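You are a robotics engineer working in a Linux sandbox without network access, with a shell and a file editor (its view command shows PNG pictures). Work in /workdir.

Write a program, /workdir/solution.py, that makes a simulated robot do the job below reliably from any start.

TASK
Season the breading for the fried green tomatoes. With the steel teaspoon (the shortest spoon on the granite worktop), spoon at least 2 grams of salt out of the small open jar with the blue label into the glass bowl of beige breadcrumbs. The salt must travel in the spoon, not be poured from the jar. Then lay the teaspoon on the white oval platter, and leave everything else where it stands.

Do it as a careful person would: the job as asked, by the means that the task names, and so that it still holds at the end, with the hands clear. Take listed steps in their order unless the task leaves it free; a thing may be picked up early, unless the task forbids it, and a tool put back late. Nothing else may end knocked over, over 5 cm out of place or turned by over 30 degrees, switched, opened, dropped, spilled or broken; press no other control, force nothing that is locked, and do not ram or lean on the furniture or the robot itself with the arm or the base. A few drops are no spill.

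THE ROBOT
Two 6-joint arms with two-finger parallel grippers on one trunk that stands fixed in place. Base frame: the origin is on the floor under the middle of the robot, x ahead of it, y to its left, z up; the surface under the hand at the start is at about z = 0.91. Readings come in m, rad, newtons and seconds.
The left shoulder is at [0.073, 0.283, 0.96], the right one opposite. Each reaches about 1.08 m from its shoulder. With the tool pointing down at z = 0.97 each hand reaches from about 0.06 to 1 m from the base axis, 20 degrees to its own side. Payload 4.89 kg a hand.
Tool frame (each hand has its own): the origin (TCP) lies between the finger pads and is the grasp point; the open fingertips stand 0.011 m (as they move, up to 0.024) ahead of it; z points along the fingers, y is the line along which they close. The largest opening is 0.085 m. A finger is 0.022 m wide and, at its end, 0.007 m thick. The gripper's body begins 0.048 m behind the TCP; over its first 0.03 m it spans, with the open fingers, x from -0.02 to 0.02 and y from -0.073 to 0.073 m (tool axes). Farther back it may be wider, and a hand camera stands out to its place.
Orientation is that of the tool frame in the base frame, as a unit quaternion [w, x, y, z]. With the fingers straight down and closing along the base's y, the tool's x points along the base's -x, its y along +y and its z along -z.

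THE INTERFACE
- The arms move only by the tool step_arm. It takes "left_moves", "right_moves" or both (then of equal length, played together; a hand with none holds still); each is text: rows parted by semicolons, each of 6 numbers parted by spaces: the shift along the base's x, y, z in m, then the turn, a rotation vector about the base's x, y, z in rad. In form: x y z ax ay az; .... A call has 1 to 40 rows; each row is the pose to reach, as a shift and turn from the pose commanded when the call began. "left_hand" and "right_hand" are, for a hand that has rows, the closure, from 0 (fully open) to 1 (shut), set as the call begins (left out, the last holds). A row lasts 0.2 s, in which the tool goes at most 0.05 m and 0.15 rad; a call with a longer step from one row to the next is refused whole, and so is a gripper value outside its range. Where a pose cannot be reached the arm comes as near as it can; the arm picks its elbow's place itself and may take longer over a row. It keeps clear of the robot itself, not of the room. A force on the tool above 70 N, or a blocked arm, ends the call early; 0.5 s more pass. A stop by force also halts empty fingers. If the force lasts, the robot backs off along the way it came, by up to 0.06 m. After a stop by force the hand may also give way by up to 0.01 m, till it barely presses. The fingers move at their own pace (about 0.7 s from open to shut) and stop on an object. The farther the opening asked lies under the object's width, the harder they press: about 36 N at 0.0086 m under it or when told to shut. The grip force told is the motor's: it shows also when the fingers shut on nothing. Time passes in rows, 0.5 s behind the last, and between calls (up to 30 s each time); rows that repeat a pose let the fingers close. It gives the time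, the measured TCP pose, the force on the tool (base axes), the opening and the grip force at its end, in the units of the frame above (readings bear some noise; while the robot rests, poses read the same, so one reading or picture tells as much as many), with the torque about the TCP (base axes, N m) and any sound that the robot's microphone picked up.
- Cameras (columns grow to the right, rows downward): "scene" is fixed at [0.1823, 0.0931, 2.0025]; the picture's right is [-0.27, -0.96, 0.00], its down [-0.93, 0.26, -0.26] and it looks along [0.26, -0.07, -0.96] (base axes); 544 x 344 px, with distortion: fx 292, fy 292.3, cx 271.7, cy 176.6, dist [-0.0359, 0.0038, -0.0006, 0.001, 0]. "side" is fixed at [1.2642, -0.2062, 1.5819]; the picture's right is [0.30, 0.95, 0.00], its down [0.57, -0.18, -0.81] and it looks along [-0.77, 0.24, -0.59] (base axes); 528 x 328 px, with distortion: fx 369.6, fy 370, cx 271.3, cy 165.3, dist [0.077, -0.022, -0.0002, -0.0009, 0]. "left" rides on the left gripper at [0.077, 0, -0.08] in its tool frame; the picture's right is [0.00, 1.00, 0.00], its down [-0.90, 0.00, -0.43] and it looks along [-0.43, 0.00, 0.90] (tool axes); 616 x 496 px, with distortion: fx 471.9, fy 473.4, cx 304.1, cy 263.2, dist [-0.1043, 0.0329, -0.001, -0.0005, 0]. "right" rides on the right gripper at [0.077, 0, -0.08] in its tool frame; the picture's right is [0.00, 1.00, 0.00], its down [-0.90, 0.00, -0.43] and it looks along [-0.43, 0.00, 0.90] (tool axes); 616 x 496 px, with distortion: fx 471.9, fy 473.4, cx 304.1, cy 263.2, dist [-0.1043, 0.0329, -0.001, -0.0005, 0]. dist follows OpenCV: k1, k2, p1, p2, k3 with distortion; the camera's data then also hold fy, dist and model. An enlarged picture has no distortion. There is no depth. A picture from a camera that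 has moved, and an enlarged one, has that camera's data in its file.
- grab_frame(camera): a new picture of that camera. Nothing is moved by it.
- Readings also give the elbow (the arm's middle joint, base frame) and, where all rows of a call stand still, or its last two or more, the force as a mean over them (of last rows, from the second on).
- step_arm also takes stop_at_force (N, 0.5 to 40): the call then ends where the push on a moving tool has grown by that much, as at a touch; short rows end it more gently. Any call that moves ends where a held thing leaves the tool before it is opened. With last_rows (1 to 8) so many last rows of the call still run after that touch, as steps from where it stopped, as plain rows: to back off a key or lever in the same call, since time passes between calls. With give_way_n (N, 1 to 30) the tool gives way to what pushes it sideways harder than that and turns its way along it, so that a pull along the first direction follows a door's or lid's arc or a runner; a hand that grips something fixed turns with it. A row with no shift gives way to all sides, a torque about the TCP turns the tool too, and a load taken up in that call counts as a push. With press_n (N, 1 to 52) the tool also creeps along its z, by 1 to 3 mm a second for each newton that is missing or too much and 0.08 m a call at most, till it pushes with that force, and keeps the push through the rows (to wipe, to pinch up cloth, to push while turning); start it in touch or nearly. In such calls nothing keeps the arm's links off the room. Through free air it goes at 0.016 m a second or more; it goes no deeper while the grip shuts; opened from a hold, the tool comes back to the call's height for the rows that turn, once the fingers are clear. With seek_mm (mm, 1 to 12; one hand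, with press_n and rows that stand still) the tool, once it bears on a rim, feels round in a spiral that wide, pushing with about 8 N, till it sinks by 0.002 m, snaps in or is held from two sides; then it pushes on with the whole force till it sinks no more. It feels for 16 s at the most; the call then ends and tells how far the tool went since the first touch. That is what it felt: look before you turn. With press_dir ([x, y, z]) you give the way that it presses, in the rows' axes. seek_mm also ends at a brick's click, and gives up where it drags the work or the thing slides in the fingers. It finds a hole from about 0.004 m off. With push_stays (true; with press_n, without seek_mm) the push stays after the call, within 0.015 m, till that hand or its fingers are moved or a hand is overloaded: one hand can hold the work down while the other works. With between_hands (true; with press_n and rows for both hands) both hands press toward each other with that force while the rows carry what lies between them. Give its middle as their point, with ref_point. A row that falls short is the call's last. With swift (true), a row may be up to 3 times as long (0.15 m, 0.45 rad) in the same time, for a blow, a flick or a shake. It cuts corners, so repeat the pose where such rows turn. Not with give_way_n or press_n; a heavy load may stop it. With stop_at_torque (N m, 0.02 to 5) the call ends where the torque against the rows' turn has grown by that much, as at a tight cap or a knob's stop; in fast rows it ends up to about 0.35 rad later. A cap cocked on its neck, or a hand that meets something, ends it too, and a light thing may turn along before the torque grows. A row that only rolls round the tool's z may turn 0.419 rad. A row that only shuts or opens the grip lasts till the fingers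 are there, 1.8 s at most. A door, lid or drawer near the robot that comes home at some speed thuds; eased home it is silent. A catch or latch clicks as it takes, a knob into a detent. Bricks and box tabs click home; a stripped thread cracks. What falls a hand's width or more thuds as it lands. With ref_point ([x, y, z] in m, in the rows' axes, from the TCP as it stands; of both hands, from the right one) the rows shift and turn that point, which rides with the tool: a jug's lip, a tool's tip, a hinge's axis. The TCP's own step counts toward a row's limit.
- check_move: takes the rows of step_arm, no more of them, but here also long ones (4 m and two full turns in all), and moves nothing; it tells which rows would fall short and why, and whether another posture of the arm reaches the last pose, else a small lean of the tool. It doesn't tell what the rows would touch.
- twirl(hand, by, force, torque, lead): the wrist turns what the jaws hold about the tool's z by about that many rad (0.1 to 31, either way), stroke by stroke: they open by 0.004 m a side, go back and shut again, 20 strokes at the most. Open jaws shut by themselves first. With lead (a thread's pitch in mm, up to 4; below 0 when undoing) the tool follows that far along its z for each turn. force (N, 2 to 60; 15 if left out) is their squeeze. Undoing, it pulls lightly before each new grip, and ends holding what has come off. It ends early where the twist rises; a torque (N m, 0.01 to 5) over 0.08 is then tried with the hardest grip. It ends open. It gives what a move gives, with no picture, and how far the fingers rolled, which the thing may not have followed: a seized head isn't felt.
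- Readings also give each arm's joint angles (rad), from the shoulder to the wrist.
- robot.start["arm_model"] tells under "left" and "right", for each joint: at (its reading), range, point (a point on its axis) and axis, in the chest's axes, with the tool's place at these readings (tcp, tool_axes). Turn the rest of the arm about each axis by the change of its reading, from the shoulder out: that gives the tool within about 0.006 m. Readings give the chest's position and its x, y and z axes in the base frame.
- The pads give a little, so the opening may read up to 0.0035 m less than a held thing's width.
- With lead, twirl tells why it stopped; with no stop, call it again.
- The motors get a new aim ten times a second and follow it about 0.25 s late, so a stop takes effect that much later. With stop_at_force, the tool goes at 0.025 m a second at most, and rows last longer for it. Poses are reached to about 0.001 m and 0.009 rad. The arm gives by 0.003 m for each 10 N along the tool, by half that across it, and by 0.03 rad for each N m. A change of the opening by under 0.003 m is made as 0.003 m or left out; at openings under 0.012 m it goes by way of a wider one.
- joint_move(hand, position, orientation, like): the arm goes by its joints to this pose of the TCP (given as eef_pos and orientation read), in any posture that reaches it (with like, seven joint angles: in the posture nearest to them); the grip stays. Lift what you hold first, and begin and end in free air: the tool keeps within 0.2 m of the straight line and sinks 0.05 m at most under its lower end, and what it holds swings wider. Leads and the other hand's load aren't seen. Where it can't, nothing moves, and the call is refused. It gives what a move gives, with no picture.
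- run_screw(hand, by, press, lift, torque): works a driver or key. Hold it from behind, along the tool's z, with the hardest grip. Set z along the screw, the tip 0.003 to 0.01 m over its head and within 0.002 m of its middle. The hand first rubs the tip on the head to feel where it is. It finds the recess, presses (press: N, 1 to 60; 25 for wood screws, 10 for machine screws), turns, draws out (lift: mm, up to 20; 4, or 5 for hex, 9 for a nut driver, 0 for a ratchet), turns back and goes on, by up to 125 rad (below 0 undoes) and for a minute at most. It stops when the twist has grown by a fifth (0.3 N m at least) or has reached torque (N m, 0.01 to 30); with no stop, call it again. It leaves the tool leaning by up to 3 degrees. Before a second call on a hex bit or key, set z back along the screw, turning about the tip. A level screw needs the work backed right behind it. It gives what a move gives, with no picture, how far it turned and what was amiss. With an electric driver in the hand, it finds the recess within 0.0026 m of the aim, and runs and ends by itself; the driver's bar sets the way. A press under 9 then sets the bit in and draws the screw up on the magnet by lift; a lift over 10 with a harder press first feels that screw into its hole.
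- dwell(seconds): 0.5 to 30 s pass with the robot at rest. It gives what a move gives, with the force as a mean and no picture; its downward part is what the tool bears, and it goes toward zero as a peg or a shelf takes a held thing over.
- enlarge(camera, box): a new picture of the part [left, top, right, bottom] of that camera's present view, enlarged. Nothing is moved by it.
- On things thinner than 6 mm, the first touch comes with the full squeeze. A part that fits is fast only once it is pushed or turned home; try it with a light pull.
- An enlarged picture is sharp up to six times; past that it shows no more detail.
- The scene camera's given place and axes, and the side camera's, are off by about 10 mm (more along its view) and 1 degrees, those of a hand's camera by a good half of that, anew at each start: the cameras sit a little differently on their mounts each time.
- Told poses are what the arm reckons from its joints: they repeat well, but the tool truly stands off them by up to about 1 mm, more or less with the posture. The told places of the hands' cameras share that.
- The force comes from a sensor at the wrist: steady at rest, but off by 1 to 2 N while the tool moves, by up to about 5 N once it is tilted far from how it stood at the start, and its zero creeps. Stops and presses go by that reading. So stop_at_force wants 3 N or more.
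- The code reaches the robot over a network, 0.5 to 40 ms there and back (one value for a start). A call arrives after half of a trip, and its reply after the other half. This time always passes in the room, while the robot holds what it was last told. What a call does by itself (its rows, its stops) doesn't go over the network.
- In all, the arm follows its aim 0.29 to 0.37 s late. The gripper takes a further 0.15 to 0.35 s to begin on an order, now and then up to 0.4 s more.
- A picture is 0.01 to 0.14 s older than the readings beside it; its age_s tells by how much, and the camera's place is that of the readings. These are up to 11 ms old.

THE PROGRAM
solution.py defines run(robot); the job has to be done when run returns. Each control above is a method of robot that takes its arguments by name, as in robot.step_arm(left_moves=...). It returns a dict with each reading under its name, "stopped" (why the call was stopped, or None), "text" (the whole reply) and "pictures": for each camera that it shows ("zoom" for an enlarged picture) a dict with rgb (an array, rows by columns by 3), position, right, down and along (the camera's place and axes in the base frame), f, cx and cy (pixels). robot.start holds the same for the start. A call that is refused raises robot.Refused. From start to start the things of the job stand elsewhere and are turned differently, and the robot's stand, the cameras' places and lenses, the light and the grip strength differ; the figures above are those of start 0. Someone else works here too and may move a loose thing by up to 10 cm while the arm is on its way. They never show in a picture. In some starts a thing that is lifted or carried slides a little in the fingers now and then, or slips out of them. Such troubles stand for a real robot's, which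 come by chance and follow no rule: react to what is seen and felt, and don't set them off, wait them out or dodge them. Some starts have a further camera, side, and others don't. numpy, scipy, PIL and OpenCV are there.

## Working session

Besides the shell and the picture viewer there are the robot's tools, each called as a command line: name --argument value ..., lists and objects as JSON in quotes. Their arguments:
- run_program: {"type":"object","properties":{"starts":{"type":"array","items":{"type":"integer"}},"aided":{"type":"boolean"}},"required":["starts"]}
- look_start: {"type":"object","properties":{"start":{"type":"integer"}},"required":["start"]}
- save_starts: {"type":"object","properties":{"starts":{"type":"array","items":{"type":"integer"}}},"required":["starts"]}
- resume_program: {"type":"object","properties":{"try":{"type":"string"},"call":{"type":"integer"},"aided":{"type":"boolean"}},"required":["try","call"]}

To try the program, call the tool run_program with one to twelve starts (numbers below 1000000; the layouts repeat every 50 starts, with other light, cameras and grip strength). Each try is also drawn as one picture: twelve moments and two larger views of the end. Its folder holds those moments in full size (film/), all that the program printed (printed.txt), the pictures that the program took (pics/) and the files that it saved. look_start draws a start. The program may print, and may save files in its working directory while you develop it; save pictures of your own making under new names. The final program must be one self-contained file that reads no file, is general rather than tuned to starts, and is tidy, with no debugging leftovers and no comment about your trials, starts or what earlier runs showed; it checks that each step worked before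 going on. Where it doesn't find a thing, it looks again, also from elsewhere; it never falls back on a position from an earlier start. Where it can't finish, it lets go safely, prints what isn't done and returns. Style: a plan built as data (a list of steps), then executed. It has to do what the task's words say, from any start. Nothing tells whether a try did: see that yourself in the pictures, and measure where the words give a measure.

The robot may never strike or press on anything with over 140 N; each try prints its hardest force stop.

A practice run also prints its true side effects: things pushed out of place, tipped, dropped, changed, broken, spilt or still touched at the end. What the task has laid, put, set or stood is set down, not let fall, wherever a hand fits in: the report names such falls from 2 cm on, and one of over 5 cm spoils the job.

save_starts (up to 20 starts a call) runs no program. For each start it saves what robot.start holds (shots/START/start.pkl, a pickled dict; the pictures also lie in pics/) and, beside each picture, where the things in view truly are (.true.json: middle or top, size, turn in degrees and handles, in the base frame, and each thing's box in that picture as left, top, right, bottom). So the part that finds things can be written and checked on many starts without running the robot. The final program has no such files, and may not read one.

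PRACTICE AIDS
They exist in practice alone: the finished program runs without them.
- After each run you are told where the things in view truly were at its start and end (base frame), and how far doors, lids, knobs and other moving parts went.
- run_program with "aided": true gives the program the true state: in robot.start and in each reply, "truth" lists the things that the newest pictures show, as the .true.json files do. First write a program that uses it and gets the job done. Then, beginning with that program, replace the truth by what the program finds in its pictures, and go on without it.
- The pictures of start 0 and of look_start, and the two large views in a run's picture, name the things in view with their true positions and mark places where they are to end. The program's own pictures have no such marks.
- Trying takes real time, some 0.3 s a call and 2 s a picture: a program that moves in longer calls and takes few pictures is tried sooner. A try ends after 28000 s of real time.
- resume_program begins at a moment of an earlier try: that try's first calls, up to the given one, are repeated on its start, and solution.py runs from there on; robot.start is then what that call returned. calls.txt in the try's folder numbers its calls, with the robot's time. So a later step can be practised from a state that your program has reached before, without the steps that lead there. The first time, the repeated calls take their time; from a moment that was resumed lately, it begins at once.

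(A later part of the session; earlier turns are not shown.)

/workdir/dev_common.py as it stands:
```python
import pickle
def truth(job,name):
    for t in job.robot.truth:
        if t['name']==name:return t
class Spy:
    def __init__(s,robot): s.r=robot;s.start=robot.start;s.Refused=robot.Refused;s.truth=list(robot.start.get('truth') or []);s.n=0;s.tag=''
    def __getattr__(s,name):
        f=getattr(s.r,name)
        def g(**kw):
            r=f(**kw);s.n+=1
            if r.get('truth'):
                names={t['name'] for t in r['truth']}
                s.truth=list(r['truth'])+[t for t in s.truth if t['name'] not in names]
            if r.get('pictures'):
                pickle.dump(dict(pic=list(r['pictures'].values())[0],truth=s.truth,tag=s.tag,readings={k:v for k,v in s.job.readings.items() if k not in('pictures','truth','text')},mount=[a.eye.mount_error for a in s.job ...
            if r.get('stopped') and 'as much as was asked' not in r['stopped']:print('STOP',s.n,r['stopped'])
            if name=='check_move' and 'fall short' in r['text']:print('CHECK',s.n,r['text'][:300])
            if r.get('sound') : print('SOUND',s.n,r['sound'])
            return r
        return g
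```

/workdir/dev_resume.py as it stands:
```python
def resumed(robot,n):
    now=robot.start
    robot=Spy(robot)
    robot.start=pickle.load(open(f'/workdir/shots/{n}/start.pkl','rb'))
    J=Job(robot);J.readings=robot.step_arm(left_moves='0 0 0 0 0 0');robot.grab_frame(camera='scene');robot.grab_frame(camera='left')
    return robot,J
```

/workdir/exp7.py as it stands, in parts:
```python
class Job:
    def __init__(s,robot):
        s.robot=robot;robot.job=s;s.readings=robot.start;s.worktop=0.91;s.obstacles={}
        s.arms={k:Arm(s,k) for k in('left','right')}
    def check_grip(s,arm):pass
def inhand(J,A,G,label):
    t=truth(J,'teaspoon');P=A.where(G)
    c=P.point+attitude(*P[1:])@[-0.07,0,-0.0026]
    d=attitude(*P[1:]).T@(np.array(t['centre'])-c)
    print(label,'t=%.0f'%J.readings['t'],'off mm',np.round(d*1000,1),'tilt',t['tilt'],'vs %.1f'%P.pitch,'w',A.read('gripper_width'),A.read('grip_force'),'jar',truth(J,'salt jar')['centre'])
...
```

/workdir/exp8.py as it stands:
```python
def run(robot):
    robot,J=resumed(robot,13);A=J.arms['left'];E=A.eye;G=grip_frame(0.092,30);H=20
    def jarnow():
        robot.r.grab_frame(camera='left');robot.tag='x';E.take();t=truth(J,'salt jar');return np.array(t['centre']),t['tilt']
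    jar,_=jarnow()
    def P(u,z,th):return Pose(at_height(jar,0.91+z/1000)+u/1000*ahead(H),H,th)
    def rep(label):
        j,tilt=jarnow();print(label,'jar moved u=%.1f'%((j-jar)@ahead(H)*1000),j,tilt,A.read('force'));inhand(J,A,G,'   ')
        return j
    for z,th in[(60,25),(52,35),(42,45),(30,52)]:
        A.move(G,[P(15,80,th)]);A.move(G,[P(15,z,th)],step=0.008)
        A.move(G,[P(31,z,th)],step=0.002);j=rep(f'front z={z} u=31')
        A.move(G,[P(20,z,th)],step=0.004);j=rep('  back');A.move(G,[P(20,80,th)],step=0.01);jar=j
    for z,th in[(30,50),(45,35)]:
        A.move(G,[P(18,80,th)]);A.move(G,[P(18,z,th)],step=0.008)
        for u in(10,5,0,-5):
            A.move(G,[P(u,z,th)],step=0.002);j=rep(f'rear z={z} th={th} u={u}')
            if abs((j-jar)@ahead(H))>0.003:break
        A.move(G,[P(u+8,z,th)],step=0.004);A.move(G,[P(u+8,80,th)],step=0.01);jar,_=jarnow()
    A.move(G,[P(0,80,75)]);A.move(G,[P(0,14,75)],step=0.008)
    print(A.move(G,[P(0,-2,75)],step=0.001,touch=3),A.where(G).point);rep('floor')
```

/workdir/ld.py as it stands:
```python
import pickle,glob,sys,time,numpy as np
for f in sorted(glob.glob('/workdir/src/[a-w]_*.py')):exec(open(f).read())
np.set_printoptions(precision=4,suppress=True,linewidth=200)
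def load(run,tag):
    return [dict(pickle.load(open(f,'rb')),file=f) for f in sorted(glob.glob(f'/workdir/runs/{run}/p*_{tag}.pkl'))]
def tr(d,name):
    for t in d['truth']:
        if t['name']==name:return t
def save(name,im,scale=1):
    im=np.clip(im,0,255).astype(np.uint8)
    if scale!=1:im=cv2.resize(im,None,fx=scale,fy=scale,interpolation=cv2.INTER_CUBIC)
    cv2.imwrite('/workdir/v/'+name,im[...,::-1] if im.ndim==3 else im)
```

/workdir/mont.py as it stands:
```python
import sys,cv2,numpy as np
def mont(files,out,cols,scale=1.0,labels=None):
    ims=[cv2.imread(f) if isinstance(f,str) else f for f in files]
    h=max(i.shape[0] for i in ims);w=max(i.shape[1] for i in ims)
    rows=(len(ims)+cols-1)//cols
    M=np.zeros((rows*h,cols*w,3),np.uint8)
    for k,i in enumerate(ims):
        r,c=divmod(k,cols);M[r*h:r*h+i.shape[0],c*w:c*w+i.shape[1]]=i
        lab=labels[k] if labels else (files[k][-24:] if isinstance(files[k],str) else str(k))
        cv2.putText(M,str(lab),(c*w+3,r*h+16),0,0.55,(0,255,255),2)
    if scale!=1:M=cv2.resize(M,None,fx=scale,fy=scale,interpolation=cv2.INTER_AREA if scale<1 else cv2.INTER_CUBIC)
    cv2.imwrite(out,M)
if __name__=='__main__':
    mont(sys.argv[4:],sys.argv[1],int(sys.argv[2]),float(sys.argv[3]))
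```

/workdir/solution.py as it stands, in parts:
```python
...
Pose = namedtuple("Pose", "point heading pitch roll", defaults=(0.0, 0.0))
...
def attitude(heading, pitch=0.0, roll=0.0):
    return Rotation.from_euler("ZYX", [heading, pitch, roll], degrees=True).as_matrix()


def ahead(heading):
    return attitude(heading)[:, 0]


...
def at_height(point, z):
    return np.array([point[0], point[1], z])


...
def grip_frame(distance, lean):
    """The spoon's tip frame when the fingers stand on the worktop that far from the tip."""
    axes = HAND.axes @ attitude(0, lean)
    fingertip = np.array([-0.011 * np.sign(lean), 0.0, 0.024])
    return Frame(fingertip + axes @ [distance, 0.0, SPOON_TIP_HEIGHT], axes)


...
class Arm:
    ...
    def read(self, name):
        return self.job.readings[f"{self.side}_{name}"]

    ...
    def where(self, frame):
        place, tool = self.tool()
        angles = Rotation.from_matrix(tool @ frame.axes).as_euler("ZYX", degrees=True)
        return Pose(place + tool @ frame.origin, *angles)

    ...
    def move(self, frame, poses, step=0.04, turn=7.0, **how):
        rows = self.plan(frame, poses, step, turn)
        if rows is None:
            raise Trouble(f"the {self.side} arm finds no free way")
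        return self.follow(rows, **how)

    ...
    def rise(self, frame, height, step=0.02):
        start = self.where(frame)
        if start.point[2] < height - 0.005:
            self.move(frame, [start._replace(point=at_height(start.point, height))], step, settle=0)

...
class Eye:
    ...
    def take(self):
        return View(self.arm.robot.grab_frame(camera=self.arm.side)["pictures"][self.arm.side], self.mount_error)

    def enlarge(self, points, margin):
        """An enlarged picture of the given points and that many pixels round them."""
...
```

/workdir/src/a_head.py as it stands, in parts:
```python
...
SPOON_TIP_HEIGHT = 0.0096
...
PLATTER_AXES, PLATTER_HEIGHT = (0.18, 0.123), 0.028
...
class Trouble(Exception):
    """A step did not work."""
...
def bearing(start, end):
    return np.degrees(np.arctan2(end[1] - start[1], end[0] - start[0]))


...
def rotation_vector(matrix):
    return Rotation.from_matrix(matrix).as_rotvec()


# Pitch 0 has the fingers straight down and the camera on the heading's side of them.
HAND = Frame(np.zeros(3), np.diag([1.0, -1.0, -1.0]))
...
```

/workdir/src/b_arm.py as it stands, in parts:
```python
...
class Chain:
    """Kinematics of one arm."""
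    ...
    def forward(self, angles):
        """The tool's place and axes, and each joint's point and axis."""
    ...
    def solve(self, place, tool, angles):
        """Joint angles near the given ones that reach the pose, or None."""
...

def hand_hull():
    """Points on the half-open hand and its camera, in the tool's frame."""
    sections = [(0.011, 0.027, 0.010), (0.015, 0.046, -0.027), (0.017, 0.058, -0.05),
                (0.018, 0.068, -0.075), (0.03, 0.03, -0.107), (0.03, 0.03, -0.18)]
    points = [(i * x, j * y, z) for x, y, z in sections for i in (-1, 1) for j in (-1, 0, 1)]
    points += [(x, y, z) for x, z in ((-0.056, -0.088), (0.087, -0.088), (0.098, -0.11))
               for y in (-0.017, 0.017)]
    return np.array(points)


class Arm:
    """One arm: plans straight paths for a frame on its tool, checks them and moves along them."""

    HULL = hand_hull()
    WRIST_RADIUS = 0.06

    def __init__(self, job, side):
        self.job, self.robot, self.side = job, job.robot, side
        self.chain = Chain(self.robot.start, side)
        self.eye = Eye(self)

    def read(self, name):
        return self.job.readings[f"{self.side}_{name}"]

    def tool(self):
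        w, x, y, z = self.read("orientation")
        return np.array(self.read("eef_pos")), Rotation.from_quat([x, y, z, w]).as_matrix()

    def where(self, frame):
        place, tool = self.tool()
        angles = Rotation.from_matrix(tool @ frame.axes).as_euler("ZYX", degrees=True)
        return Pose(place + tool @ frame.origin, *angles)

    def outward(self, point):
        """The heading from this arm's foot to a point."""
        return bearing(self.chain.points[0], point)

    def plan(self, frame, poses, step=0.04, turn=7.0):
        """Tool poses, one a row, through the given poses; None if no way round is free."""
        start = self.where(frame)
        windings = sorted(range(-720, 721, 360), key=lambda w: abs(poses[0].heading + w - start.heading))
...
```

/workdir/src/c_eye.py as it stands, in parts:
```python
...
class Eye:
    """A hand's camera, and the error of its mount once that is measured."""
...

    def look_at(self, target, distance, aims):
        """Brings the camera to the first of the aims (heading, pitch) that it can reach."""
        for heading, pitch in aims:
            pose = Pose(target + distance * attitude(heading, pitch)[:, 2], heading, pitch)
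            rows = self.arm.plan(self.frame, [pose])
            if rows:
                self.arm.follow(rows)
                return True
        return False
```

resume_program --try "010_start13" --call 45 --aided true

```text
start 13: the program crashed; ended at 50 s after 0 calls; force stops 0; side effects: teaspoon is still touched; picture: runs/011_start13/film.png
truly, at the start (base frame, m): teaspoon middle [0.298, -0.11, 0.917], turned 166.0 degrees; salt jar middle [0.461, -0.049, 0.942], turned -34.0 degrees; crumb bowl middle [0.821, 0.134, 0.956], turned -90.0 degrees; serving platter middle [0.289, 0.223, 0.924], turned 87.0 degrees; salt jar cap middle [0.57, -0.2, 0.918], turned -90.0 degrees; green tomato slice middle [0.544, 0.353, 0.92], turned -121.0 degrees; green tomato slice middle [0.554, 0.274, 0.92], turned -168.0 degrees; green tomato slice middle [0.543, 0.194, 0.92], turned 145.0 degrees; baking tray middle [0.591, 0.224, 0.922], turned -92.0 degrees; paper towel middle [0.591, 0.223, 0.914], its own corners [[0.484, 0.402, 0.915], [0.474, 0.05, 0.914], [0.698, 0.044, 0.914], [0.708, 0.396, 0.914]], 100% lying open; glass lid middle [0.82, -0.237, 1.093], turned -109.0 degrees; green tomato slice middle [0.653, 0.343, 0.92], turned 51.0 degrees; green tomato slice middle [0.663, 0.257, 0.92], turned 4.0 degrees; green tomato slice middle [0.55, 0.109, 0.92], turned 98.0 degrees; electric skillet middle [0.818, -0.231, 0.992], turned -90.0 degrees; green tomato slice middle [0.666, 0.185, 0.921], turned -43.0 degrees
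truly, at the end (base frame, m): teaspoon middle [0.416, -0.065, 1.017], turned 20.0 degrees; salt jar middle [0.461, -0.049, 0.942], turned -34.0 degrees; crumb bowl middle [0.821, 0.134, 0.956], turned -90.0 degrees; serving platter middle [0.289, 0.223, 0.924], turned 87.0 degrees; salt jar cap middle [0.57, -0.2, 0.918], turned -90.0 degrees; green tomato slice middle [0.55, 0.109, 0.92], turned 98.0 degrees; green tomato slice middle [0.543, 0.194, 0.92], turned 145.0 degrees; green tomato slice middle [0.656, 0.109, 0.92], turned -90.0 degrees; paper towel middle [0.591, 0.223, 0.914], its own corners [[0.484, 0.402, 0.915], [0.474, 0.05, 0.914], [0.698, 0.044, 0.914], [0.708, 0.396, 0.914]], 100% lying open; baking tray middle [0.591, 0.224, 0.922], turned -92.0 degrees; green tomato slice middle [0.666, 0.185, 0.921], turned -43.0 degrees; green tomato slice middle [0.554, 0.274, 0.92], turned -168.0 degrees; green tomato slice middle [0.663, 0.257, 0.92], turned 4.0 degrees; bamboo board middle [0.795, -0.244, 0.919], turned -90.0 degrees
Traceback (most recent call last):
  File "solution.py", line 487, in run
    robot,J=resumed(robot,13);A=J.arms['left'];E=A.eye;G=grip_frame(0.092,30);H=20
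            ~~~~~~~^^^^^^^^^^
  File "solution.py", line 484, in resumed
    J=Job(robot);J.readings=robot.step_arm(left_moves='0 0 0 0 0 0');robot.grab_frame(camera='scene');robot.grab_frame(camera='left')
      ^^^
NameError: name 'Job' is not defined
```

```bash
cd /workdir && python3 - <<'E'
s=open('exp7.py').read()
i=s.index('def run(robot)')
open('dev_job.py','w').write(s[:i]);open('exp7.py','w').write(s[i:])
E
cat src/[a-w]_*.py dev_common.py dev_job.py dev_resume.py exp8.py > solution.py
```

```text
(no output)
```

resume_program --try "010_start13" --call 45 --aided true

```text
start 13: the program ran to its end; ended at 121 s after 109 calls; force stops 0; side effects: teaspoon is still touched; picture: runs/012_start13/film.png
truly, at the start (base frame, m): teaspoon middle [0.298, -0.11, 0.917], turned 166.0 degrees; salt jar middle [0.461, -0.049, 0.942], turned -34.0 degrees; crumb bowl middle [0.821, 0.134, 0.956], turned -90.0 degrees; serving platter middle [0.289, 0.223, 0.924], turned 87.0 degrees; salt jar cap middle [0.57, -0.2, 0.918], turned -90.0 degrees; green tomato slice middle [0.544, 0.353, 0.92], turned -121.0 degrees; green tomato slice middle [0.554, 0.274, 0.92], turned -168.0 degrees; green tomato slice middle [0.543, 0.194, 0.92], turned 145.0 degrees; baking tray middle [0.591, 0.224, 0.922], turned -92.0 degrees; paper towel middle [0.591, 0.223, 0.914], its own corners [[0.484, 0.402, 0.915], [0.474, 0.05, 0.914], [0.698, 0.044, 0.914], [0.708, 0.396, 0.914]], 100% lying open; glass lid middle [0.82, -0.237, 1.093], turned -109.0 degrees; green tomato slice middle [0.653, 0.343, 0.92], turned 51.0 degrees; green tomato slice middle [0.663, 0.257, 0.92], turned 4.0 degrees; green tomato slice middle [0.55, 0.109, 0.92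], turned 98.0 degrees; electric skillet middle [0.818, -0.231, 0.992], turned -90.0 degrees; green tomato slice middle [0.666, 0.185, 0.921], turned -43.0 degrees
truly, at the end (base frame, m): teaspoon middle [0.455, -0.052, 0.981], turned 21.0 degrees; salt jar middle [0.475, -0.046, 0.942], turned -38.0 degrees; crumb bowl middle [0.821, 0.134, 0.956], turned -90.0 degrees; serving platter middle [0.289, 0.223, 0.924], turned 87.0 degrees; green tomato slice middle [0.55, 0.109, 0.92], turned 98.0 degrees; salt jar cap middle [0.57, -0.2, 0.918], turned -90.0 degrees; green tomato slice middle [0.656, 0.109, 0.92], turned -90.0 degrees; green tomato slice middle [0.543, 0.194, 0.92], turned 145.0 degrees; paper towel middle [0.591, 0.223, 0.914], its own corners [[0.484, 0.402, 0.915], [0.474, 0.05, 0.914], [0.698, 0.044, 0.914], [0.708, 0.396, 0.914]], 100% lying open; baking tray middle [0.591, 0.224, 0.922], turned -92.0 degrees; green tomato slice middle [0.666, 0.185, 0.921], turned -43.0 degrees; green tomato slice middle [0.554, 0.274, 0.92], turned -168.0 degrees; green tomato slice middle [0.663, 0.257, 0.92], turned 4.0 degrees; bamboo board middle [0.795, -0.244, 0.919], turned -90.0 degrees; electric skillet middle [0.818, -0.231, 0.992], turned -90.0 degrees; glass lid middle [0.82, -0.237, 1.093], turned -109.0 degrees
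front z=60 u=31 jar moved u=5.4 [ 0.466 -0.047  0.944] 5 [-1.8, 0.2, -0.4]
    t=57 off mm [ 0.8  0.4 -0.8] tilt 25 vs 25.0 w 0.0072 37.0 jar [0.466, -0.047, 0.944]
  back jar moved u=2.2 [ 0.463 -0.048  0.942] 0 [-1.1, 0.1, -0.2]
    t=58 off mm [ 0.4  0.6 -1.3] tilt 25 vs 24.9 w 0.0072 36.4 jar [0.463, -0.048, 0.942]
front z=52 u=31 jar moved u=6.3 [ 0.469 -0.046  0.944] 6 [-1.3, 0.6, 0.7]
    t=66 off mm [ 0.7  0.2 -0.5] tilt 35 vs 34.9 w 0.0072 36.3 jar [0.469, -0.046, 0.944]
  back jar moved u=4.1 [ 0.467 -0.047  0.942] 0 [-0.4, 0.5, 0.6]
    t=68 off mm [ 0.7  1.  -0.8] tilt 35 vs 35.3 w 0.0072 36.6 jar [0.467, -0.047, 0.942]
front z=42 u=31 jar moved u=8.5 [ 0.475 -0.044  0.942] 0 [-0.9, 0.8, 0.4]
    t=76 off mm [ 0.5  0.2 -1. ] tilt 45 vs 45.1 w 0.0072 36.9 jar [0.475, -0.044, 0.942]
  back jar moved u=8.5 [ 0.475 -0.044  0.942] 0 [-0.1, 0.7, 0.7]
    t=77 off mm [ 0.7  0.  -1.2] tilt 45 vs 45.3 w 0.0072 36.7 jar [0.475, -0.044, 0.942]
front z=30 u=31 jar moved u=7.3 [ 0.482 -0.042  0.942] 0 [-0.5, 0.7, 1.3]
    t=86 off mm [ 0.5  1.  -0.1] tilt 52 vs 52.3 w 0.0072 36.2 jar [0.482, -0.042, 0.942]
  back jar moved u=7.3 [ 0.482 -0.042  0.942] 0 [0.3, 0.3, 1.2]
    t=87 off mm [ 0.6  0.6 -0.2] tilt 52 vs 51.8 w 0.0072 36.6 jar [0.482, -0.042, 0.942]
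rear z=30 th=50 u=10 jar moved u=0.0 [ 0.482 -0.042  0.942] 0 [0.3, 0.8, 1.2]
    t=95 off mm [ 0.4  0.8 -0.3] tilt 50 vs 50.1 w 0.0072 36.7 jar [0.482, -0.042, 0.942]
rear z=30 th=50 u=5 jar moved u=-1.3 [ 0.481 -0.043  0.942] 0 [-0.1, 1.2, 0.6]
    t=96 off mm [ 0.7  0.2 -0.8] tilt 50 vs 49.4 w 0.0072 37.0 jar [0.481, -0.043, 0.942]
rear z=30 th=50 u=0 jar moved u=-7.6 [ 0.475 -0.045  0.942] 1 [0.2, 0.6, -0.1]
    t=98 off mm [ 0.6  0.9 -0.7] tilt 51 vs 50.5 w 0.0072 36.4 jar [0.475, -0.045, 0.942]
rear z=45 th=35 u=10 jar moved u=-1.3 [ 0.474 -0.046  0.943] 3 [0.0, 0.9, 0.3]
    t=108 off mm [ 0.7  0.6 -1. ] tilt 35 vs 35.0 w 0.0072 37.0 jar [0.474, -0.046, 0.943]
rear z=45 th=35 u=5 jar moved u=-4.4 [ 0.471 -0.047  0.944] 7 [-0.3, 0.3, -0.1]
    t=110 off mm [ 0.5  0.  -0.8] tilt 35 vs 35.2 w 0.0072 36.2 jar [0.471, -0.047, 0.944]
True [ 0.47512077 -0.04458961  0.91472771]
floor jar moved u=0.0 [ 0.475 -0.046  0.942] 0 [0.6, 1.0, 2.5]
    t=121 off mm [ 0.4  0.4 -1. ] tilt 75 vs 75.0 w 0.0072 36.9 jar [0.475, -0.046, 0.942]
```

```bash
cd /workdir && cat > exp9.py <<'E'
def run(robot):
    robot,J=resumed(robot,13);A=J.arms['left'];E=A.eye;G=grip_frame(0.092,30);H=20
    E.mount_error=np.r_[-0.0012,0.009,0.015,0,0.002,0]
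    def jarnow():
        robot.tag='jar';E.take();t=truth(J,'salt jar');return np.array(t['centre'])
    def P(u,z,th):return Pose(at_height(jar,0.91+z/1000)+u/1000*ahead(H),H,th)
    def zoom(tag):
        robot.tag=tag;p=A.where(G);R=attitude(*p[1:])
        E.enlarge(p.point+np.array([[0,0,0],[-0.05,0,0],[-0.02,0.015,0],[-0.02,-0.015,0]])@R.T,25);robot.tag=tag+'full';E.take();inhand(J,A,G,tag)
    pl=np.array(truth(J,'serving platter')['centre']);jar=jarnow();spots=[]
    for k in range(4):
        A.move(G,[P(0,110,0)]);jar=jarnow()
        A.move(G,[P(-6,70,80)]);A.move(G,[P(-6,28,80)],step=0.008)
        A.move(G,[P(-5,6.5,78),P(8,6.5,65),P(22.5,6.5,54)],step=0.003,turn=2.5)
        A.move(G,[P(22.5,20,45),P(22.5,30,37.5),P(22.5,40,28.5),P(22.5,50,18.5),P(22.5,60,9),P(22,75,-8)],step=0.003,turn=2.5);zoom('loaded')
        A.rise(G,1.0)
        s=at_height(pl,0.945)+[-0.02+0.04*(k%2),-0.06+0.08*(k//2),0];spots.append(s)
        A.move(G,[Pose(s+[0,0,0.06],90,-8)],step=0.025);zoom('carried')
        A.move(G,[Pose(s,90,20)]);A.move(G,[Pose(s+[0,0.05,0],90,85)],turn=2.5);A.move(G,[Pose(s+[0,0.05,0.08],90,0)]);zoom('emptied')
    for s in spots:
        A.move(G,[Pose(s+[0.035,0.05,0.04],90,0)]);robot.tag='heap'
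        E.enlarge(at_height(s,0.92)+np.array([[0.02,0.06,0],[-0.02,0.06,0],[0.02,-0.01,0],[-0.02,-0.01,0]]),10)
E
cat src/[a-w]_*.py dev_common.py dev_job.py dev_resume.py exp9.py > solution.py
```

```text
(no output)
```

resume_program --try "010_start13" --call 45 --aided true

```text
start 13: the program crashed; ended at 75 s after 25 calls; force stops 0; side effects: spilled 3 ml or g; teaspoon is still touched; something was spilt; picture: runs/013_start13/film.png
truly, at the start (base frame, m): teaspoon middle [0.298, -0.11, 0.917], turned 166.0 degrees; salt jar middle [0.461, -0.049, 0.942], turned -34.0 degrees; crumb bowl middle [0.821, 0.134, 0.956], turned -90.0 degrees; serving platter middle [0.289, 0.223, 0.924], turned 87.0 degrees; salt jar cap middle [0.57, -0.2, 0.918], turned -90.0 degrees; green tomato slice middle [0.544, 0.353, 0.92], turned -121.0 degrees; green tomato slice middle [0.554, 0.274, 0.92], turned -168.0 degrees; green tomato slice middle [0.543, 0.194, 0.92], turned 145.0 degrees; baking tray middle [0.591, 0.224, 0.922], turned -92.0 degrees; paper towel middle [0.591, 0.223, 0.914], its own corners [[0.484, 0.402, 0.915], [0.474, 0.05, 0.914], [0.698, 0.044, 0.914], [0.708, 0.396, 0.914]], 100% lying open; glass lid middle [0.82, -0.237, 1.093], turned -109.0 degrees; green tomato slice middle [0.653, 0.343, 0.92], turned 51.0 degrees; green tomato slice middle [0.663, 0.257, 0.92], turned 4.0 degrees; green tomato slice middle [0.55, 0.109, 0.92], turned 98.0 degrees; electric skillet middle [0.818, -0.231, 0.992], turned -90.0 degrees; green tomato slice middle [0.666, 0.185, 0.921], turned -43.0 degrees
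truly, at the end (base frame, m): teaspoon middle [0.27, 0.096, 0.966], turned 90.0 degrees; salt jar middle [0.461, -0.049, 0.942], turned -34.0 degrees; crumb bowl middle [0.821, 0.134, 0.956], turned -90.0 degrees; serving platter middle [0.289, 0.223, 0.924], turned 87.0 degrees; green tomato slice middle [0.55, 0.109, 0.92], turned 98.0 degrees; green tomato slice middle [0.543, 0.194, 0.92], turned 145.0 degrees; green tomato slice middle [0.554, 0.274, 0.92], turned -168.0 degrees; baking tray middle [0.591, 0.224, 0.922], turned -92.0 degrees; paper towel middle [0.591, 0.223, 0.914], its own corners [[0.484, 0.402, 0.915], [0.474, 0.05, 0.914], [0.698, 0.044, 0.914], [0.708, 0.396, 0.914]], 100% lying open; green tomato slice middle [0.656, 0.109, 0.92], turned -90.0 degrees; green tomato slice middle [0.544, 0.353, 0.92], turned -121.0 degrees; green tomato slice middle [0.666, 0.185, 0.921], turned -43.0 degrees; salt jar cap middle [0.57, -0.2, 0.918], turned -90.0 degrees; green tomato slice middle [0.663, 0.257, 0.92], turned 4.0 degrees
loaded t=69 off mm [ 0.9  0.8 -1.3] tilt 8 vs -7.9 w 0.0072 36.7 jar [0.461, -0.049, 0.942]
carried t=73 off mm [ 0.9 -0.2 -0.4] tilt 8 vs -8.0 w 0.0072 36.7 jar [0.461, -0.049, 0.942]
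Traceback (most recent call last):
  File "solution.py", line 514, in run
    A.move(G,[Pose(s,90,20)]);A.move(G,[Pose(s+[0,0.05,0],90,85)],turn=2.5);A.move(G,[Pose(s+[0,0.05,0.08],90,0)]);zoom('emptied')
                              ~~~~~~^^^^^^^^^^^^^^^^^^^^^^^^^^^^^^^^^^^^^^^
  File "solution.py", line 266, in move
    raise Trouble(f"the {self.side} arm finds no free way")
<run_path>.Trouble: the left arm finds no free way
```

```bash
cd /workdir && d=runs/013_start13/pics; ls $d; python3 mont.py v/a.png 2 1 $(ls $d/*zoom.png) $(ls $d/*left.png | tail -2)
```

```text
057_scene.json
057_scene.png
058_left.json
058_left.png
059_left.json
059_left.png
062_left.json
062_left.png
073_zoom.json
073_zoom.png
074_left.json
074_left.png
079_zoom.json
079_zoom.png
080_left.json
080_left.png
```

View /workdir/v/a.png

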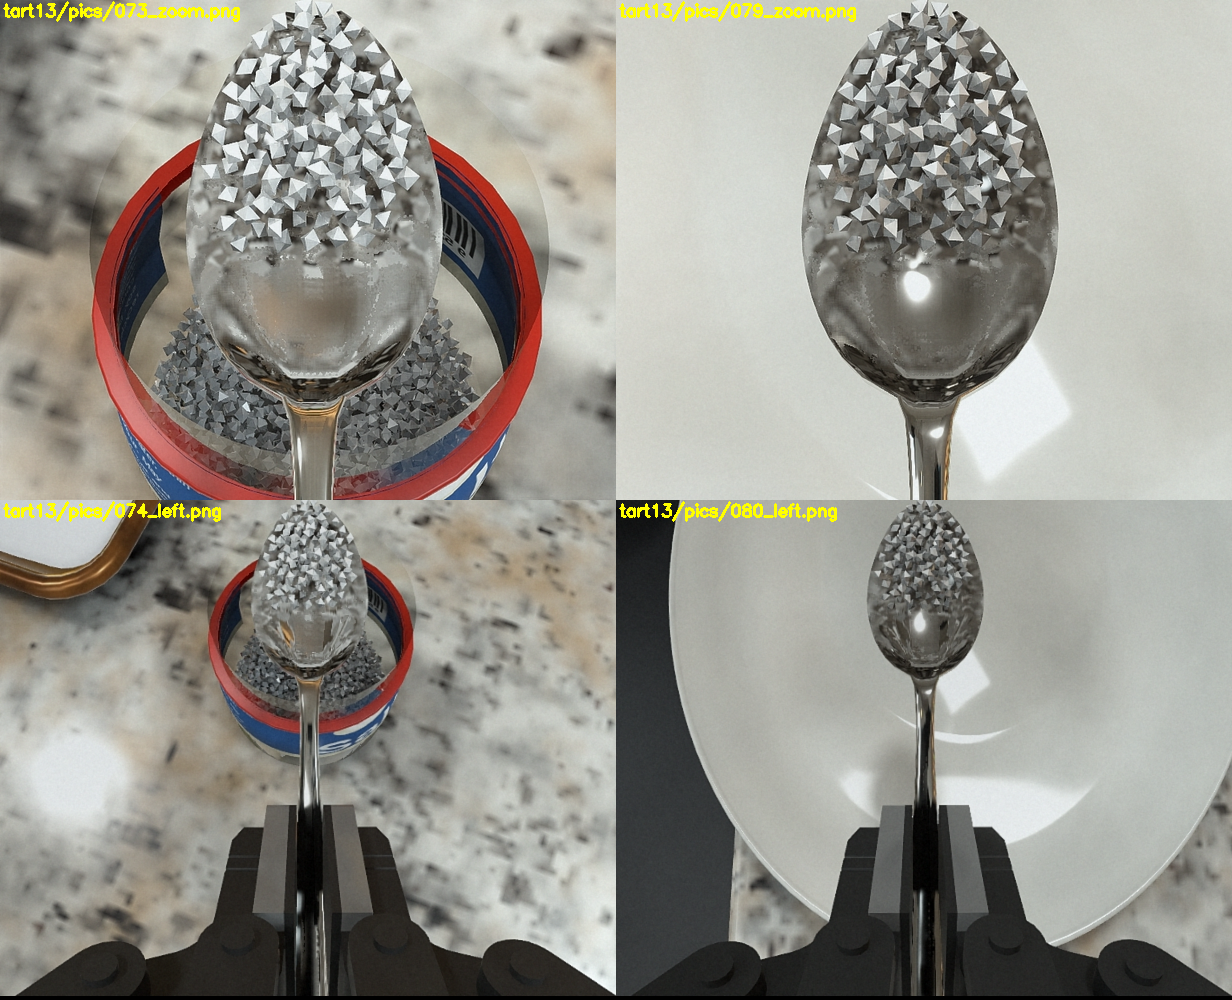

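```bash
cd /workdir && python3 - <<'E'
import json,glob,collections
S=collections.defaultdict(set)
for f in glob.glob('shots/*/pics/*.true.json')+glob.glob('shots/*/*.true.json'):
    d=json.load(open(f))
    for t in (d if isinstance(d,list) else d.get('things',d.get('truth',[]))):
        if t['name'] in('teaspoon','salt jar','crumb bowl','serving platter'):S[t['name']].add(str(t.get('size')))
for k,v in S.items():print(k,v)
E
cat > t7.py <<'E'
exec(open('ld.py').read())
st=pickle.load(open('shots/1/start.pkl','rb'))
C=Chain(st,'left');print(C.zero,C.low,C.high,C.points[0])
def reach(place,tool):
    a=C.zero.copy();a[:]=[0.2-np.radians(bearing(C.points[0],place)),0.1,1.2,1.3,1.57,0]
    best=None
    now=C.forward(a)[1];d=now.T@tool;a[5]=np.arctan2(d[1,0]-d[0,1],d[0,0]+d[1,1])*np.sign(C.forward(a)[3][5]@now[:,2])
    q=C.solve(place,tool,a)
    if q is None:return None,'ik'
    q[5]=(q[5]+np.pi)%(2*np.pi)-np.pi
    bad=np.where((q<C.low)|(q>C.high))[0]
    return (q,'.') if len(bad)==0 else (None,str(bad[0]))
G=grip_frame(0.092,30)
for x,y in[(0.2,-0.1),(0.27,-0.05),(0.27,-0.18),(0.27,-0.3),(0.42,-0.05),(0.42,-0.18),(0.42,-0.3),(0.35,-0.4),(0.52,-0.3),(0.49,-0.37),(0.3,0.05),(0.32,0.25)]:
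    s=''
    for h in range(-180,180,5):
        r='.'
        for dz in(0,0.08):
            T=attitude(h)@G.axes.T;p=np.array([x,y,0.92+dz])+0.07*ahead(h)-T@G.origin
            q,w=reach(p,T)
            if q is None:r=w[0]
        s+=r
    print(f'{x:.2f} {y:5.2f}',s)
E
python3 t7.py
```

```text
teaspoon {'[0.14, 0.029, 0.014]'}
salt jar {'[0.06, 0.06, 0.064]'}
crumb bowl {'[0.204, 0.201, 0.092]'}
serving platter {'[0.36, 0.246, 0.028]'}
[ 0.1541 -0.0171  1.5846  1.5675  1.5718  0.1536] [-0.1    -0.85    0.3    -1.1119  0.3    -3.0143] [2.9271 1.9148 2.8223 4.7248 2.8416 3.0143] [0.06 0.42 0.96]
0.20 -0.10 .......................555..............................................
0.27 -0.05 .........................555............................................
0.27 -0.18 ........................55..............................................
0.27 -0.30 ......................555.......................2iiiiiiiiiiiiiiiiii2....
0.42 -0.05 ...........................555..........................................
0.42 -0.18 ..........................55...............................22222........
0.42 -0.30 ii2.....................555...................iiiiiiiiiiiiiiiiiiiiiiiiii
0.35 -0.40 iiiii2.................555..............iiiiiiiiiiiiiiiiiiiiiiiiiiiiiiii
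0.52 -0.30 iiiiii2..................555...............2iiiiiiiiiiiiiiiiiiiiiiiiiiii
0.49 -0.37 iiiiiiiii................55............2iiiiiiiiiiiiiiiiiiiiiiiiiiiiiiii
0.30  0.05 ............................55..........................................
0.32  0.25 .......00000000000000000000000000111....................................
```

```bash
cd /workdir && cat > t7.py <<'E'
exec(open('ld.py').read())
ims=[]
for n in range(30):
    st=pickle.load(open(f'shots/{n}/start.pkl','rb'))
    ims.append(cv2.resize(np.asarray(st['pictures']['right']['rgb']),None,fx=0.4,fy=0.4,interpolation=cv2.INTER_AREA))
save('a.png',np.vstack([np.hstack(ims[i:i+6]) for i in range(0,30,6)]))
print(st.keys()); print(glob.glob('shots/1/*')+glob.glob('shots/1/*/*'))
E
python3 t7.py; head -c 700 shots/1/pics/*right.true.json
```

```text
dict_keys(['stopped', 'text', 't', 'left_eef_pos', 'left_orientation', 'left_force', 'left_torque', 'left_gripper_width', 'left_grip_force', 'left_joint angles', 'left_elbow', 'right_eef_pos', 'right_orientation', 'right_force', 'right_torque', 'right_gripper_width', 'right_grip_force', 'right_joint angles', 'right_elbow', 'chest position', 'chest axes', 'pictures', 'arm_model'])
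['shots/1/start.pkl', 'shots/1/pics', 'shots/1/pics/000_scene.png', 'shots/1/pics/000_left.json', 'shots/1/pics/000_left.png', 'shots/1/pics/000_side.true.json', 'shots/1/pics/000_scene.json', 'shots/1/pics/000_scene.true.json', 'shots/1/pics/000_right.true.json', 'shots/1/pics/000_right.png', 'shots/1/pics/000_left.true.json', 'shots/1/pics/000_side.json', 'shots/1/pics/000_right.json', 'shots/1/pics/000_side.png']
{"time_s": 0.0, "things": [{"name": "teaspoon", "centre": [0.364, -0.13, 0.917], "size": [0.14, 0.029, 0.014], "yaw": -114.0, "tilt": 0, "foot_top_z": [0.91, 0.924], "handles": [[0.372, -0.112, 0.917]]}, {"name": "salt jar", "centre": [0.527, -0.102, 0.942], "size": [0.06, 0.06, 0.064], "yaw": 91.0, "tilt": 0, "foot_top_z": [0.91, 0.974], "box": [448, 133, 579, 253]}, {"name": "crumb bowl", "centre": [0.821, 0.084, 0.956], "size": [0.204, 0.201, 0.092], "yaw": -90.0, "tilt": 0, "foot_top_z": [0.91, 1.002], "box": [547, 426, 632, 530]}, {"name": "serving platter", "centre": [0.32, 0.2, 0.924], "size": [0.36, 0.246, 0.028], "yaw": -90.0, "tilt": 0, "foot_top_z": [0.91, 0.938]}, {"name": "salt 
```

View /workdir/v/a.png

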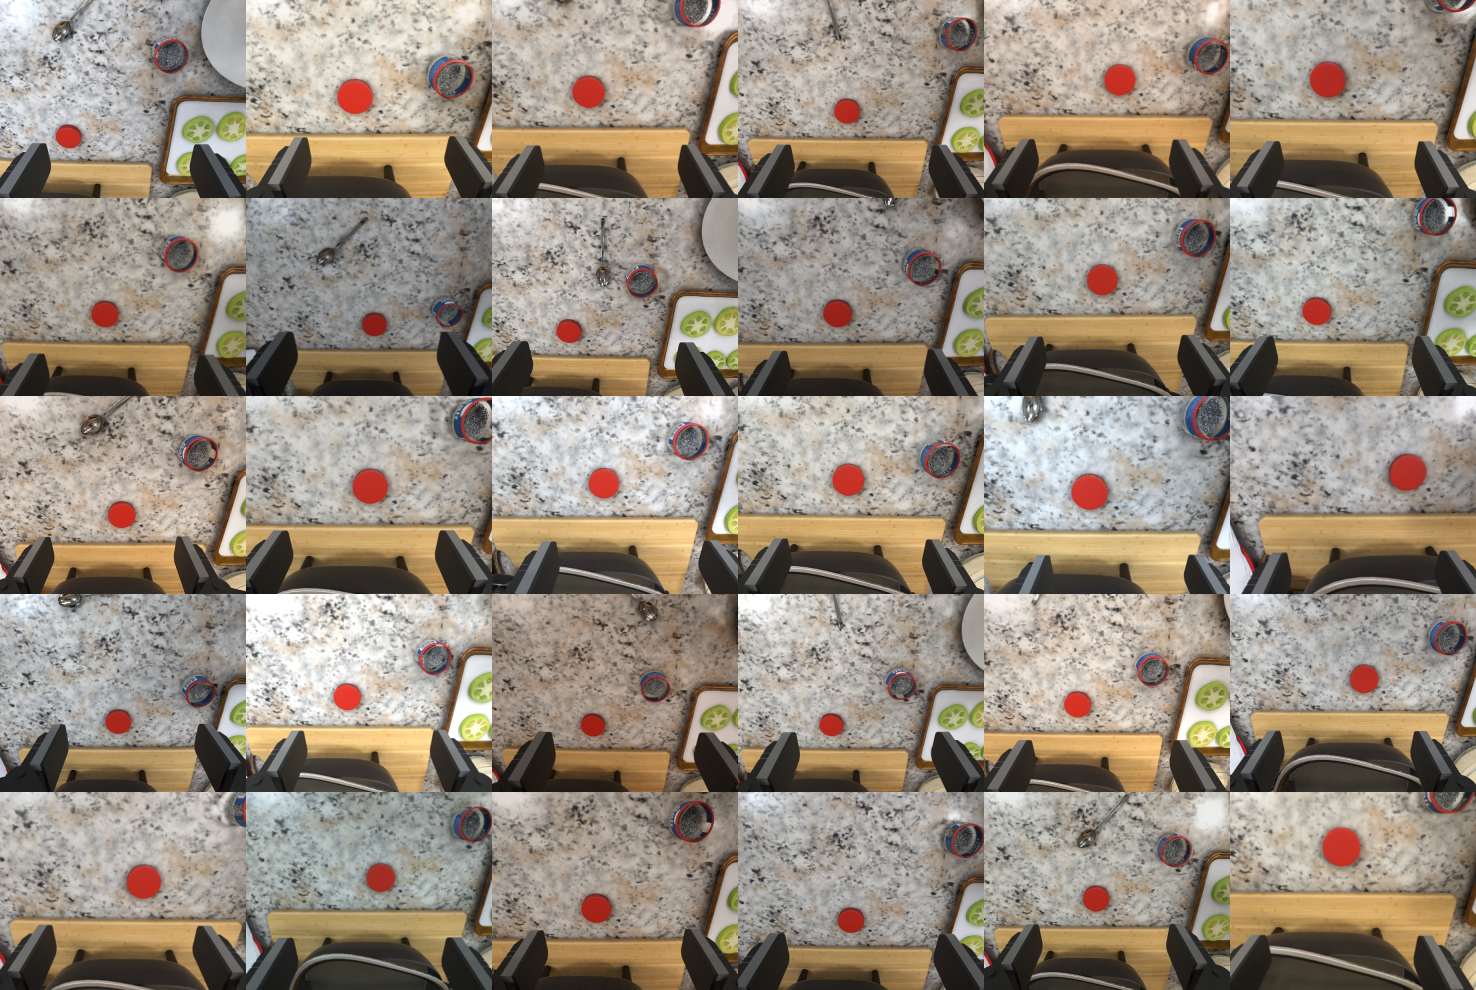

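```bash
cd /workdir && python3 - <<'E'
s=open('src/b_arm.py').read()
i=s.index('def hand_hull():')
head=s[:i].rstrip()+'''

    def posture(self, place, tool):
        """The joint angles that reach the pose with the elbow up, or None."""
        foot, angles = self.points[0], self.zero.copy()
        angles[0] += self.axes[0, 2] * np.radians(bearing(foot, place) - bearing(foot, self.tcp))
        _, now_tool, _, axes = self.forward(angles)
        angles[5] += rotation_vector(tool @ now_tool.T) @ axes[5]
        angles = self.solve(place, tool, angles)
        if angles is None:
            return None
        angles[5] = (angles[5] + np.pi) % (2 * np.pi) - np.pi
        return angles if ((angles >= self.low) & (angles <= self.high)).all() else None


'''
body='''def hand_hull():
    """Points on the half-open hand and its camera, in the tool's frame."""
    sections = [(0.011, 0.021, 0.024), (0.011, 0.027, 0.010), (0.013, 0.036, -0.008), (0.015, 0.046, -0.027),
                (0.017, 0.058, -0.05), (0.018, 0.068, -0.075), (0.03, 0.03, -0.107), (0.03, 0.03, -0.18)]
    points = [(i * x, j * y, z) for x, y, z in sections for i in (-1, 1) for j in (-1, 0, 1)]
    points += [(x, y, z) for x, z in ((-0.056, -0.088), (0.087, -0.088), (0.098, -0.11))
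               for y in (-0.017, 0.017)]
    return np.array(points)


class Arm:
    """One arm: plans paths for a frame on its tool, checks them and moves along them."""

    HULL = hand_hull()
    WRIST_RADIUS = 0.06
    MARGIN = 0.004

    def __init__(self, job, side):
        self.job, self.robot, self.side = job, job.robot, side
        self.chain = Chain(self.robot.start, side)
        self.eye = Eye(self)

    def read(self, name):
        return self.job.readings[f"{self.side}_{name}"]

    def tool(self):
        w, x, y, z = self.read("orientation")
        return np.array(self.read("eef_pos")), Rotation.from_quat([x, y, z, w]).as_matrix()

    def angles(self):
        return np.array(self.read("joint angles"))[Chain.TURNING]

    def where(self, frame):
        return pose_of(frame, *self.tool())

    def outward(self, point):
        """The heading from this arm's foot to a point."""
        return bearing(self.chain.points[0], point)

    def room(self, place, tool, angles):
        """The least distance from the hand and the wrist to an obstacle."""
        wrist = np.vstack([self.chain.forward(angles)[2][3:], place - 0.242 * tool[:, 2]])
        points = np.vstack([place + self.HULL @ tool.T, wrist])
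        radii = np.r_[np.zeros(len(self.HULL)), np.full(len(wrist), self.WRIST_RADIUS)]
        least = wrist[:, 2].min() - self.WRIST_RADIUS - self.job.worktop - PLATTER_HEIGHT
        for obstacle in self.job.obstacles():
            beside = np.linalg.norm(points[:, :2] - obstacle.centre[:2], axis=1) - obstacle.radius
            least = min(least, (np.maximum(beside, points[:, 2] - obstacle.top) - radii).min())
        return least

    def can_hold(self, frame, poses, margin=MARGIN):
        """Whether the arm can take each of the poses, wherever it comes from."""
        for pose in poses:
            place, tool = tool_for(frame, pose)
            angles = self.chain.posture(place, tool)
            if angles is None or self.room(place, tool, angles) < margin:
                return False
        return True

    def is_free(self, rows):
        """Whether the joints can follow the rows, clear of what is known and of the robot itself."""
        angles = self.angles()
        low, high = np.minimum(self.chain.low, angles) - 0.02, np.maximum(self.chain.high, angles) + 0.02
        room = min(self.MARGIN, self.room(*self.tool(), angles)) - 0.002
        for place, tool in rows:
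            reached = self.chain.solve(place, tool, angles)
            if reached is None or np.abs(reached - angles).max() > 0.5:
                return False
            angles = reached
            if (angles < low).any() or (angles > high).any() or self.room(place, tool, angles) < room:
                return False
        some = rows[::-1][::len(rows) // 40 + 1][::-1]
        return "fall short" not in self.robot.check_move(**{f"{self.side}_moves": self.row_text(some)})["text"]

    @staticmethod
    def rows_along(tool_at, step, turn):
        """Tool poses, one a row, along a path that is given as a function from 0 to 1."""
        fine = [tool_at(t) for t in np.linspace(0, 1, 13)]
        shift = max(np.linalg.norm(b[0] - a[0]) for a, b in zip(fine, fine[1:]))
        swing = max(np.linalg.norm(rotation_vector(b[1] @ a[1].T)) for a, b in zip(fine, fine[1:]))
        count = int(np.ceil(12 * max(shift / step, np.degrees(swing) / turn, 0.01)))
        return [tool_at(k / count) for k in range(1, count + 1)]

    def straight(self, frame, poses, step=0.04, turn=7.0):
        """Rows that take the frame straight through the poses; None if no way round is free."""
        start = self.where(frame)
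        windings = sorted(range(-720, 721, 360), key=lambda w: abs(poses[0].heading + w - start.heading))
        for winding in windings[:2]:
            keys = [np.r_[start.point, start[1:]]]
            keys += [np.r_[pose.point, pose.heading + winding, pose[2:]] for pose in poses]
            rows = []
            for a, b in zip(keys, keys[1:]):
                def tool_at(t, a=a, b=b):
                    values = a + (b - a) * t
                    return tool_for(frame, Pose(values[:3], *values[3:]))
                rows += self.rows_along(tool_at, step, turn)
            if self.is_free(rows):
                return rows
        return None

    def by_joints(self, frame, pose):
        """Rows that turn the joints evenly to a pose; None if that is not free or dips."""
        start, end = self.angles(), self.chain.posture(*tool_for(frame, pose))
        rows = self.rows_along(lambda t: self.chain.forward(start + (end - start) * t)[:2], 0.035, 7.0)
        heights = [min(place[2], (place + tool @ frame.origin)[2]) for place, tool in [self.tool()] + rows]
        return rows if min(heights) > min(heights[0], heights[-1]) - 0.01 and self.is_free(rows) else None

    def row_text(self, rows):
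        place, tool = self.tool()
        moves = [np.r_[p - place, rotation_vector(r @ tool.T)] for p, r in rows]
        return "; ".join(" ".join(f"{value:.5f}" for value in move) for move in moves)

    def follow(self, rows, closure=None, touch=None, settle=2):
        """Runs the rows. With touch (N), returns whether a touch ended them."""
        turns = [np.linalg.norm(rotation_vector(b[1] @ a[1].T)) for a, b in zip(rows, rows[1:])]
        rows_per_call = int(min(37, 2.8 / max(turns + [0.01])))
        for part in np.array_split(np.arange(len(rows)), -(-len(rows) // rows_per_call)):
            chunk = [rows[i] for i in part]
            order = {f"{self.side}_moves": self.row_text(chunk + chunk[-1:] * (0 if touch else settle))}
            if closure is not None:
                order[f"{self.side}_hand"] = closure
            if touch:
                order["stop_at_force"] = touch
            self.job.readings = reply = self.robot.step_arm(**order)
            self.job.check_grip()
            if reply["stopped"] and touch:
                return True
            if reply["stopped"]:
                raise Trouble(f"the {self.side} arm was stopped: {reply['stopped']}")
            if np.linalg.norm(self.tool()[0] - chunk[-1][0]) > 0.008:
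                raise Trouble(f"the {self.side} arm fell short of its aim")
        return False

    def move(self, frame, poses, step=0.04, turn=7.0, **how):
        """Goes straight through the poses."""
        rows = self.straight(frame, poses, step, turn)
        if rows is None:
            raise Trouble(f"the {self.side} arm finds no free way")
        return self.follow(rows, **how)

    def travel(self, frame, poses, **how):
        """Goes to the first of the poses that it has a free way to, and returns that pose or None."""
        for pose in poses:
            if self.can_hold(frame, [pose]):
                rows = self.straight(frame, [pose]) or self.by_joints(frame, pose)
                if rows:
                    self.follow(rows, **how)
                    return pose
        return None

    def rise(self, frame, height, step=0.02):
        start = self.where(frame)
        if start.point[2] < height - 0.005:
            self.move(frame, [start._replace(point=at_height(start.point, height))], step, settle=0)

    def set_fingers(self, closure):
        self.follow([self.tool()], closure=closure)


'''
open('src/b_arm.py','w').write(head+body)
s=open('src/a_head.py').read()
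s=s.replace('''# Pitch 0 has the fingers''','''def tool_for(frame, pose):
    """The tool's place and axes that put a frame in a pose."""
    tool = attitude(*pose[1:]) @ frame.axes.T
    return pose.point - tool @ frame.origin, tool


def pose_of(frame, place, tool):
    """The pose that a frame has with the tool at this place and with these axes."""
    return Pose(place + tool @ frame.origin, *Rotation.from_matrix(tool @ frame.axes).as_euler("ZYX", degrees=True))


# Pitch 0 has the fingers''')
open('src/a_head.py','w').write(s)
s=open('src/c_eye.py').read()
i=s.index('    def look_at')
s=s[:i]+'''    def look_at(self, target, distance, aims):
        """A view of the target from the first of the aims (heading, pitch) in reach, or None."""
        poses = [Pose(target + distance * attitude(*aim)[:, 2], *aim) for aim in aims]
        return self.take() if self.arm.travel(self.frame, poses) else None


'''
open('src/c_eye.py','w').write(s)
s=open('dev_job.py').read()
s=s.replace("s.obstacles={}","s.obstacles=lambda:[]").replace("check_grip(s,arm)","check_grip(s)")
open('dev_job.py','w').write(s)
E
cat > exp10.py <<'E'
def run(robot):
    robot=Spy(robot);J=Job(robot);A=J.arms['left'];B=J.arms['right'];E=A.eye
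    B.rise(HAND,1.28,0.04);B.move(HAND,[Pose(np.array([0.24,-0.42,1.61]),180,38,36)])
    A.rise(HAND,1.22,0.04)
    for i,(x,y) in enumerate([(0.36,0.22),(0.78,0.14),(0.38,-0.14)]):
        tgt=np.array([x,y,0.91]);robot.tag=f'survey{i}'
        v=E.look_at(tgt,0.45,[(h,p) for p in(0,15,-15,30) for h in((180,135,90,45) if i==0 else (45,90,135,180))]);print(v is not None,np.round(A.where(E.frame)[1:]),end=' ')
    t=truth(J,'teaspoon');sp=at_height(t['centre'],0.91);jar=at_height(truth(J,'salt jar')['centre'],0.91)
    spot=sp+0.3*(jar-sp)
    for i,(h,p,d) in enumerate([(0,10,0.25),(70,-10,0.3),(150,25,0.25)]):
        robot.tag=f'cal{i}';print(E.look_at(spot,d,[(h,p),(h,p+10),(h,p+20)]) is not None,end=' ')
    t=truth(J,'teaspoon');h=t['yaw'];tip=at_height(t['centre'],0.91+SPOON_TIP_HEIGHT)+0.07*ahead(h)
    G=grip_frame(0.092,30)
    if not A.can_hold(G,[Pose(tip+[0,0,dz],h) for dz in(0,0.11)]):G=grip_frame(0.065,0);print('upright',end=' ')
    if A.travel(G,[Pose(tip+[0,0,0.11],h)],closure=0.7):
        robot.tag='above';E.take()
        A.move(G,[Pose(tip+[0,0,0.025],h)],step=0.02);robot.tag='near';E.take()
        A.rise(G,1.03)
    robot.tag='jar';print(E.look_at(jar,0.22,[(70,5),(40,5)]) is not None)
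E
cat src/[a-w]_*.py dev_common.py dev_job.py exp10.py > solution.py
```

```text
(no output)
```

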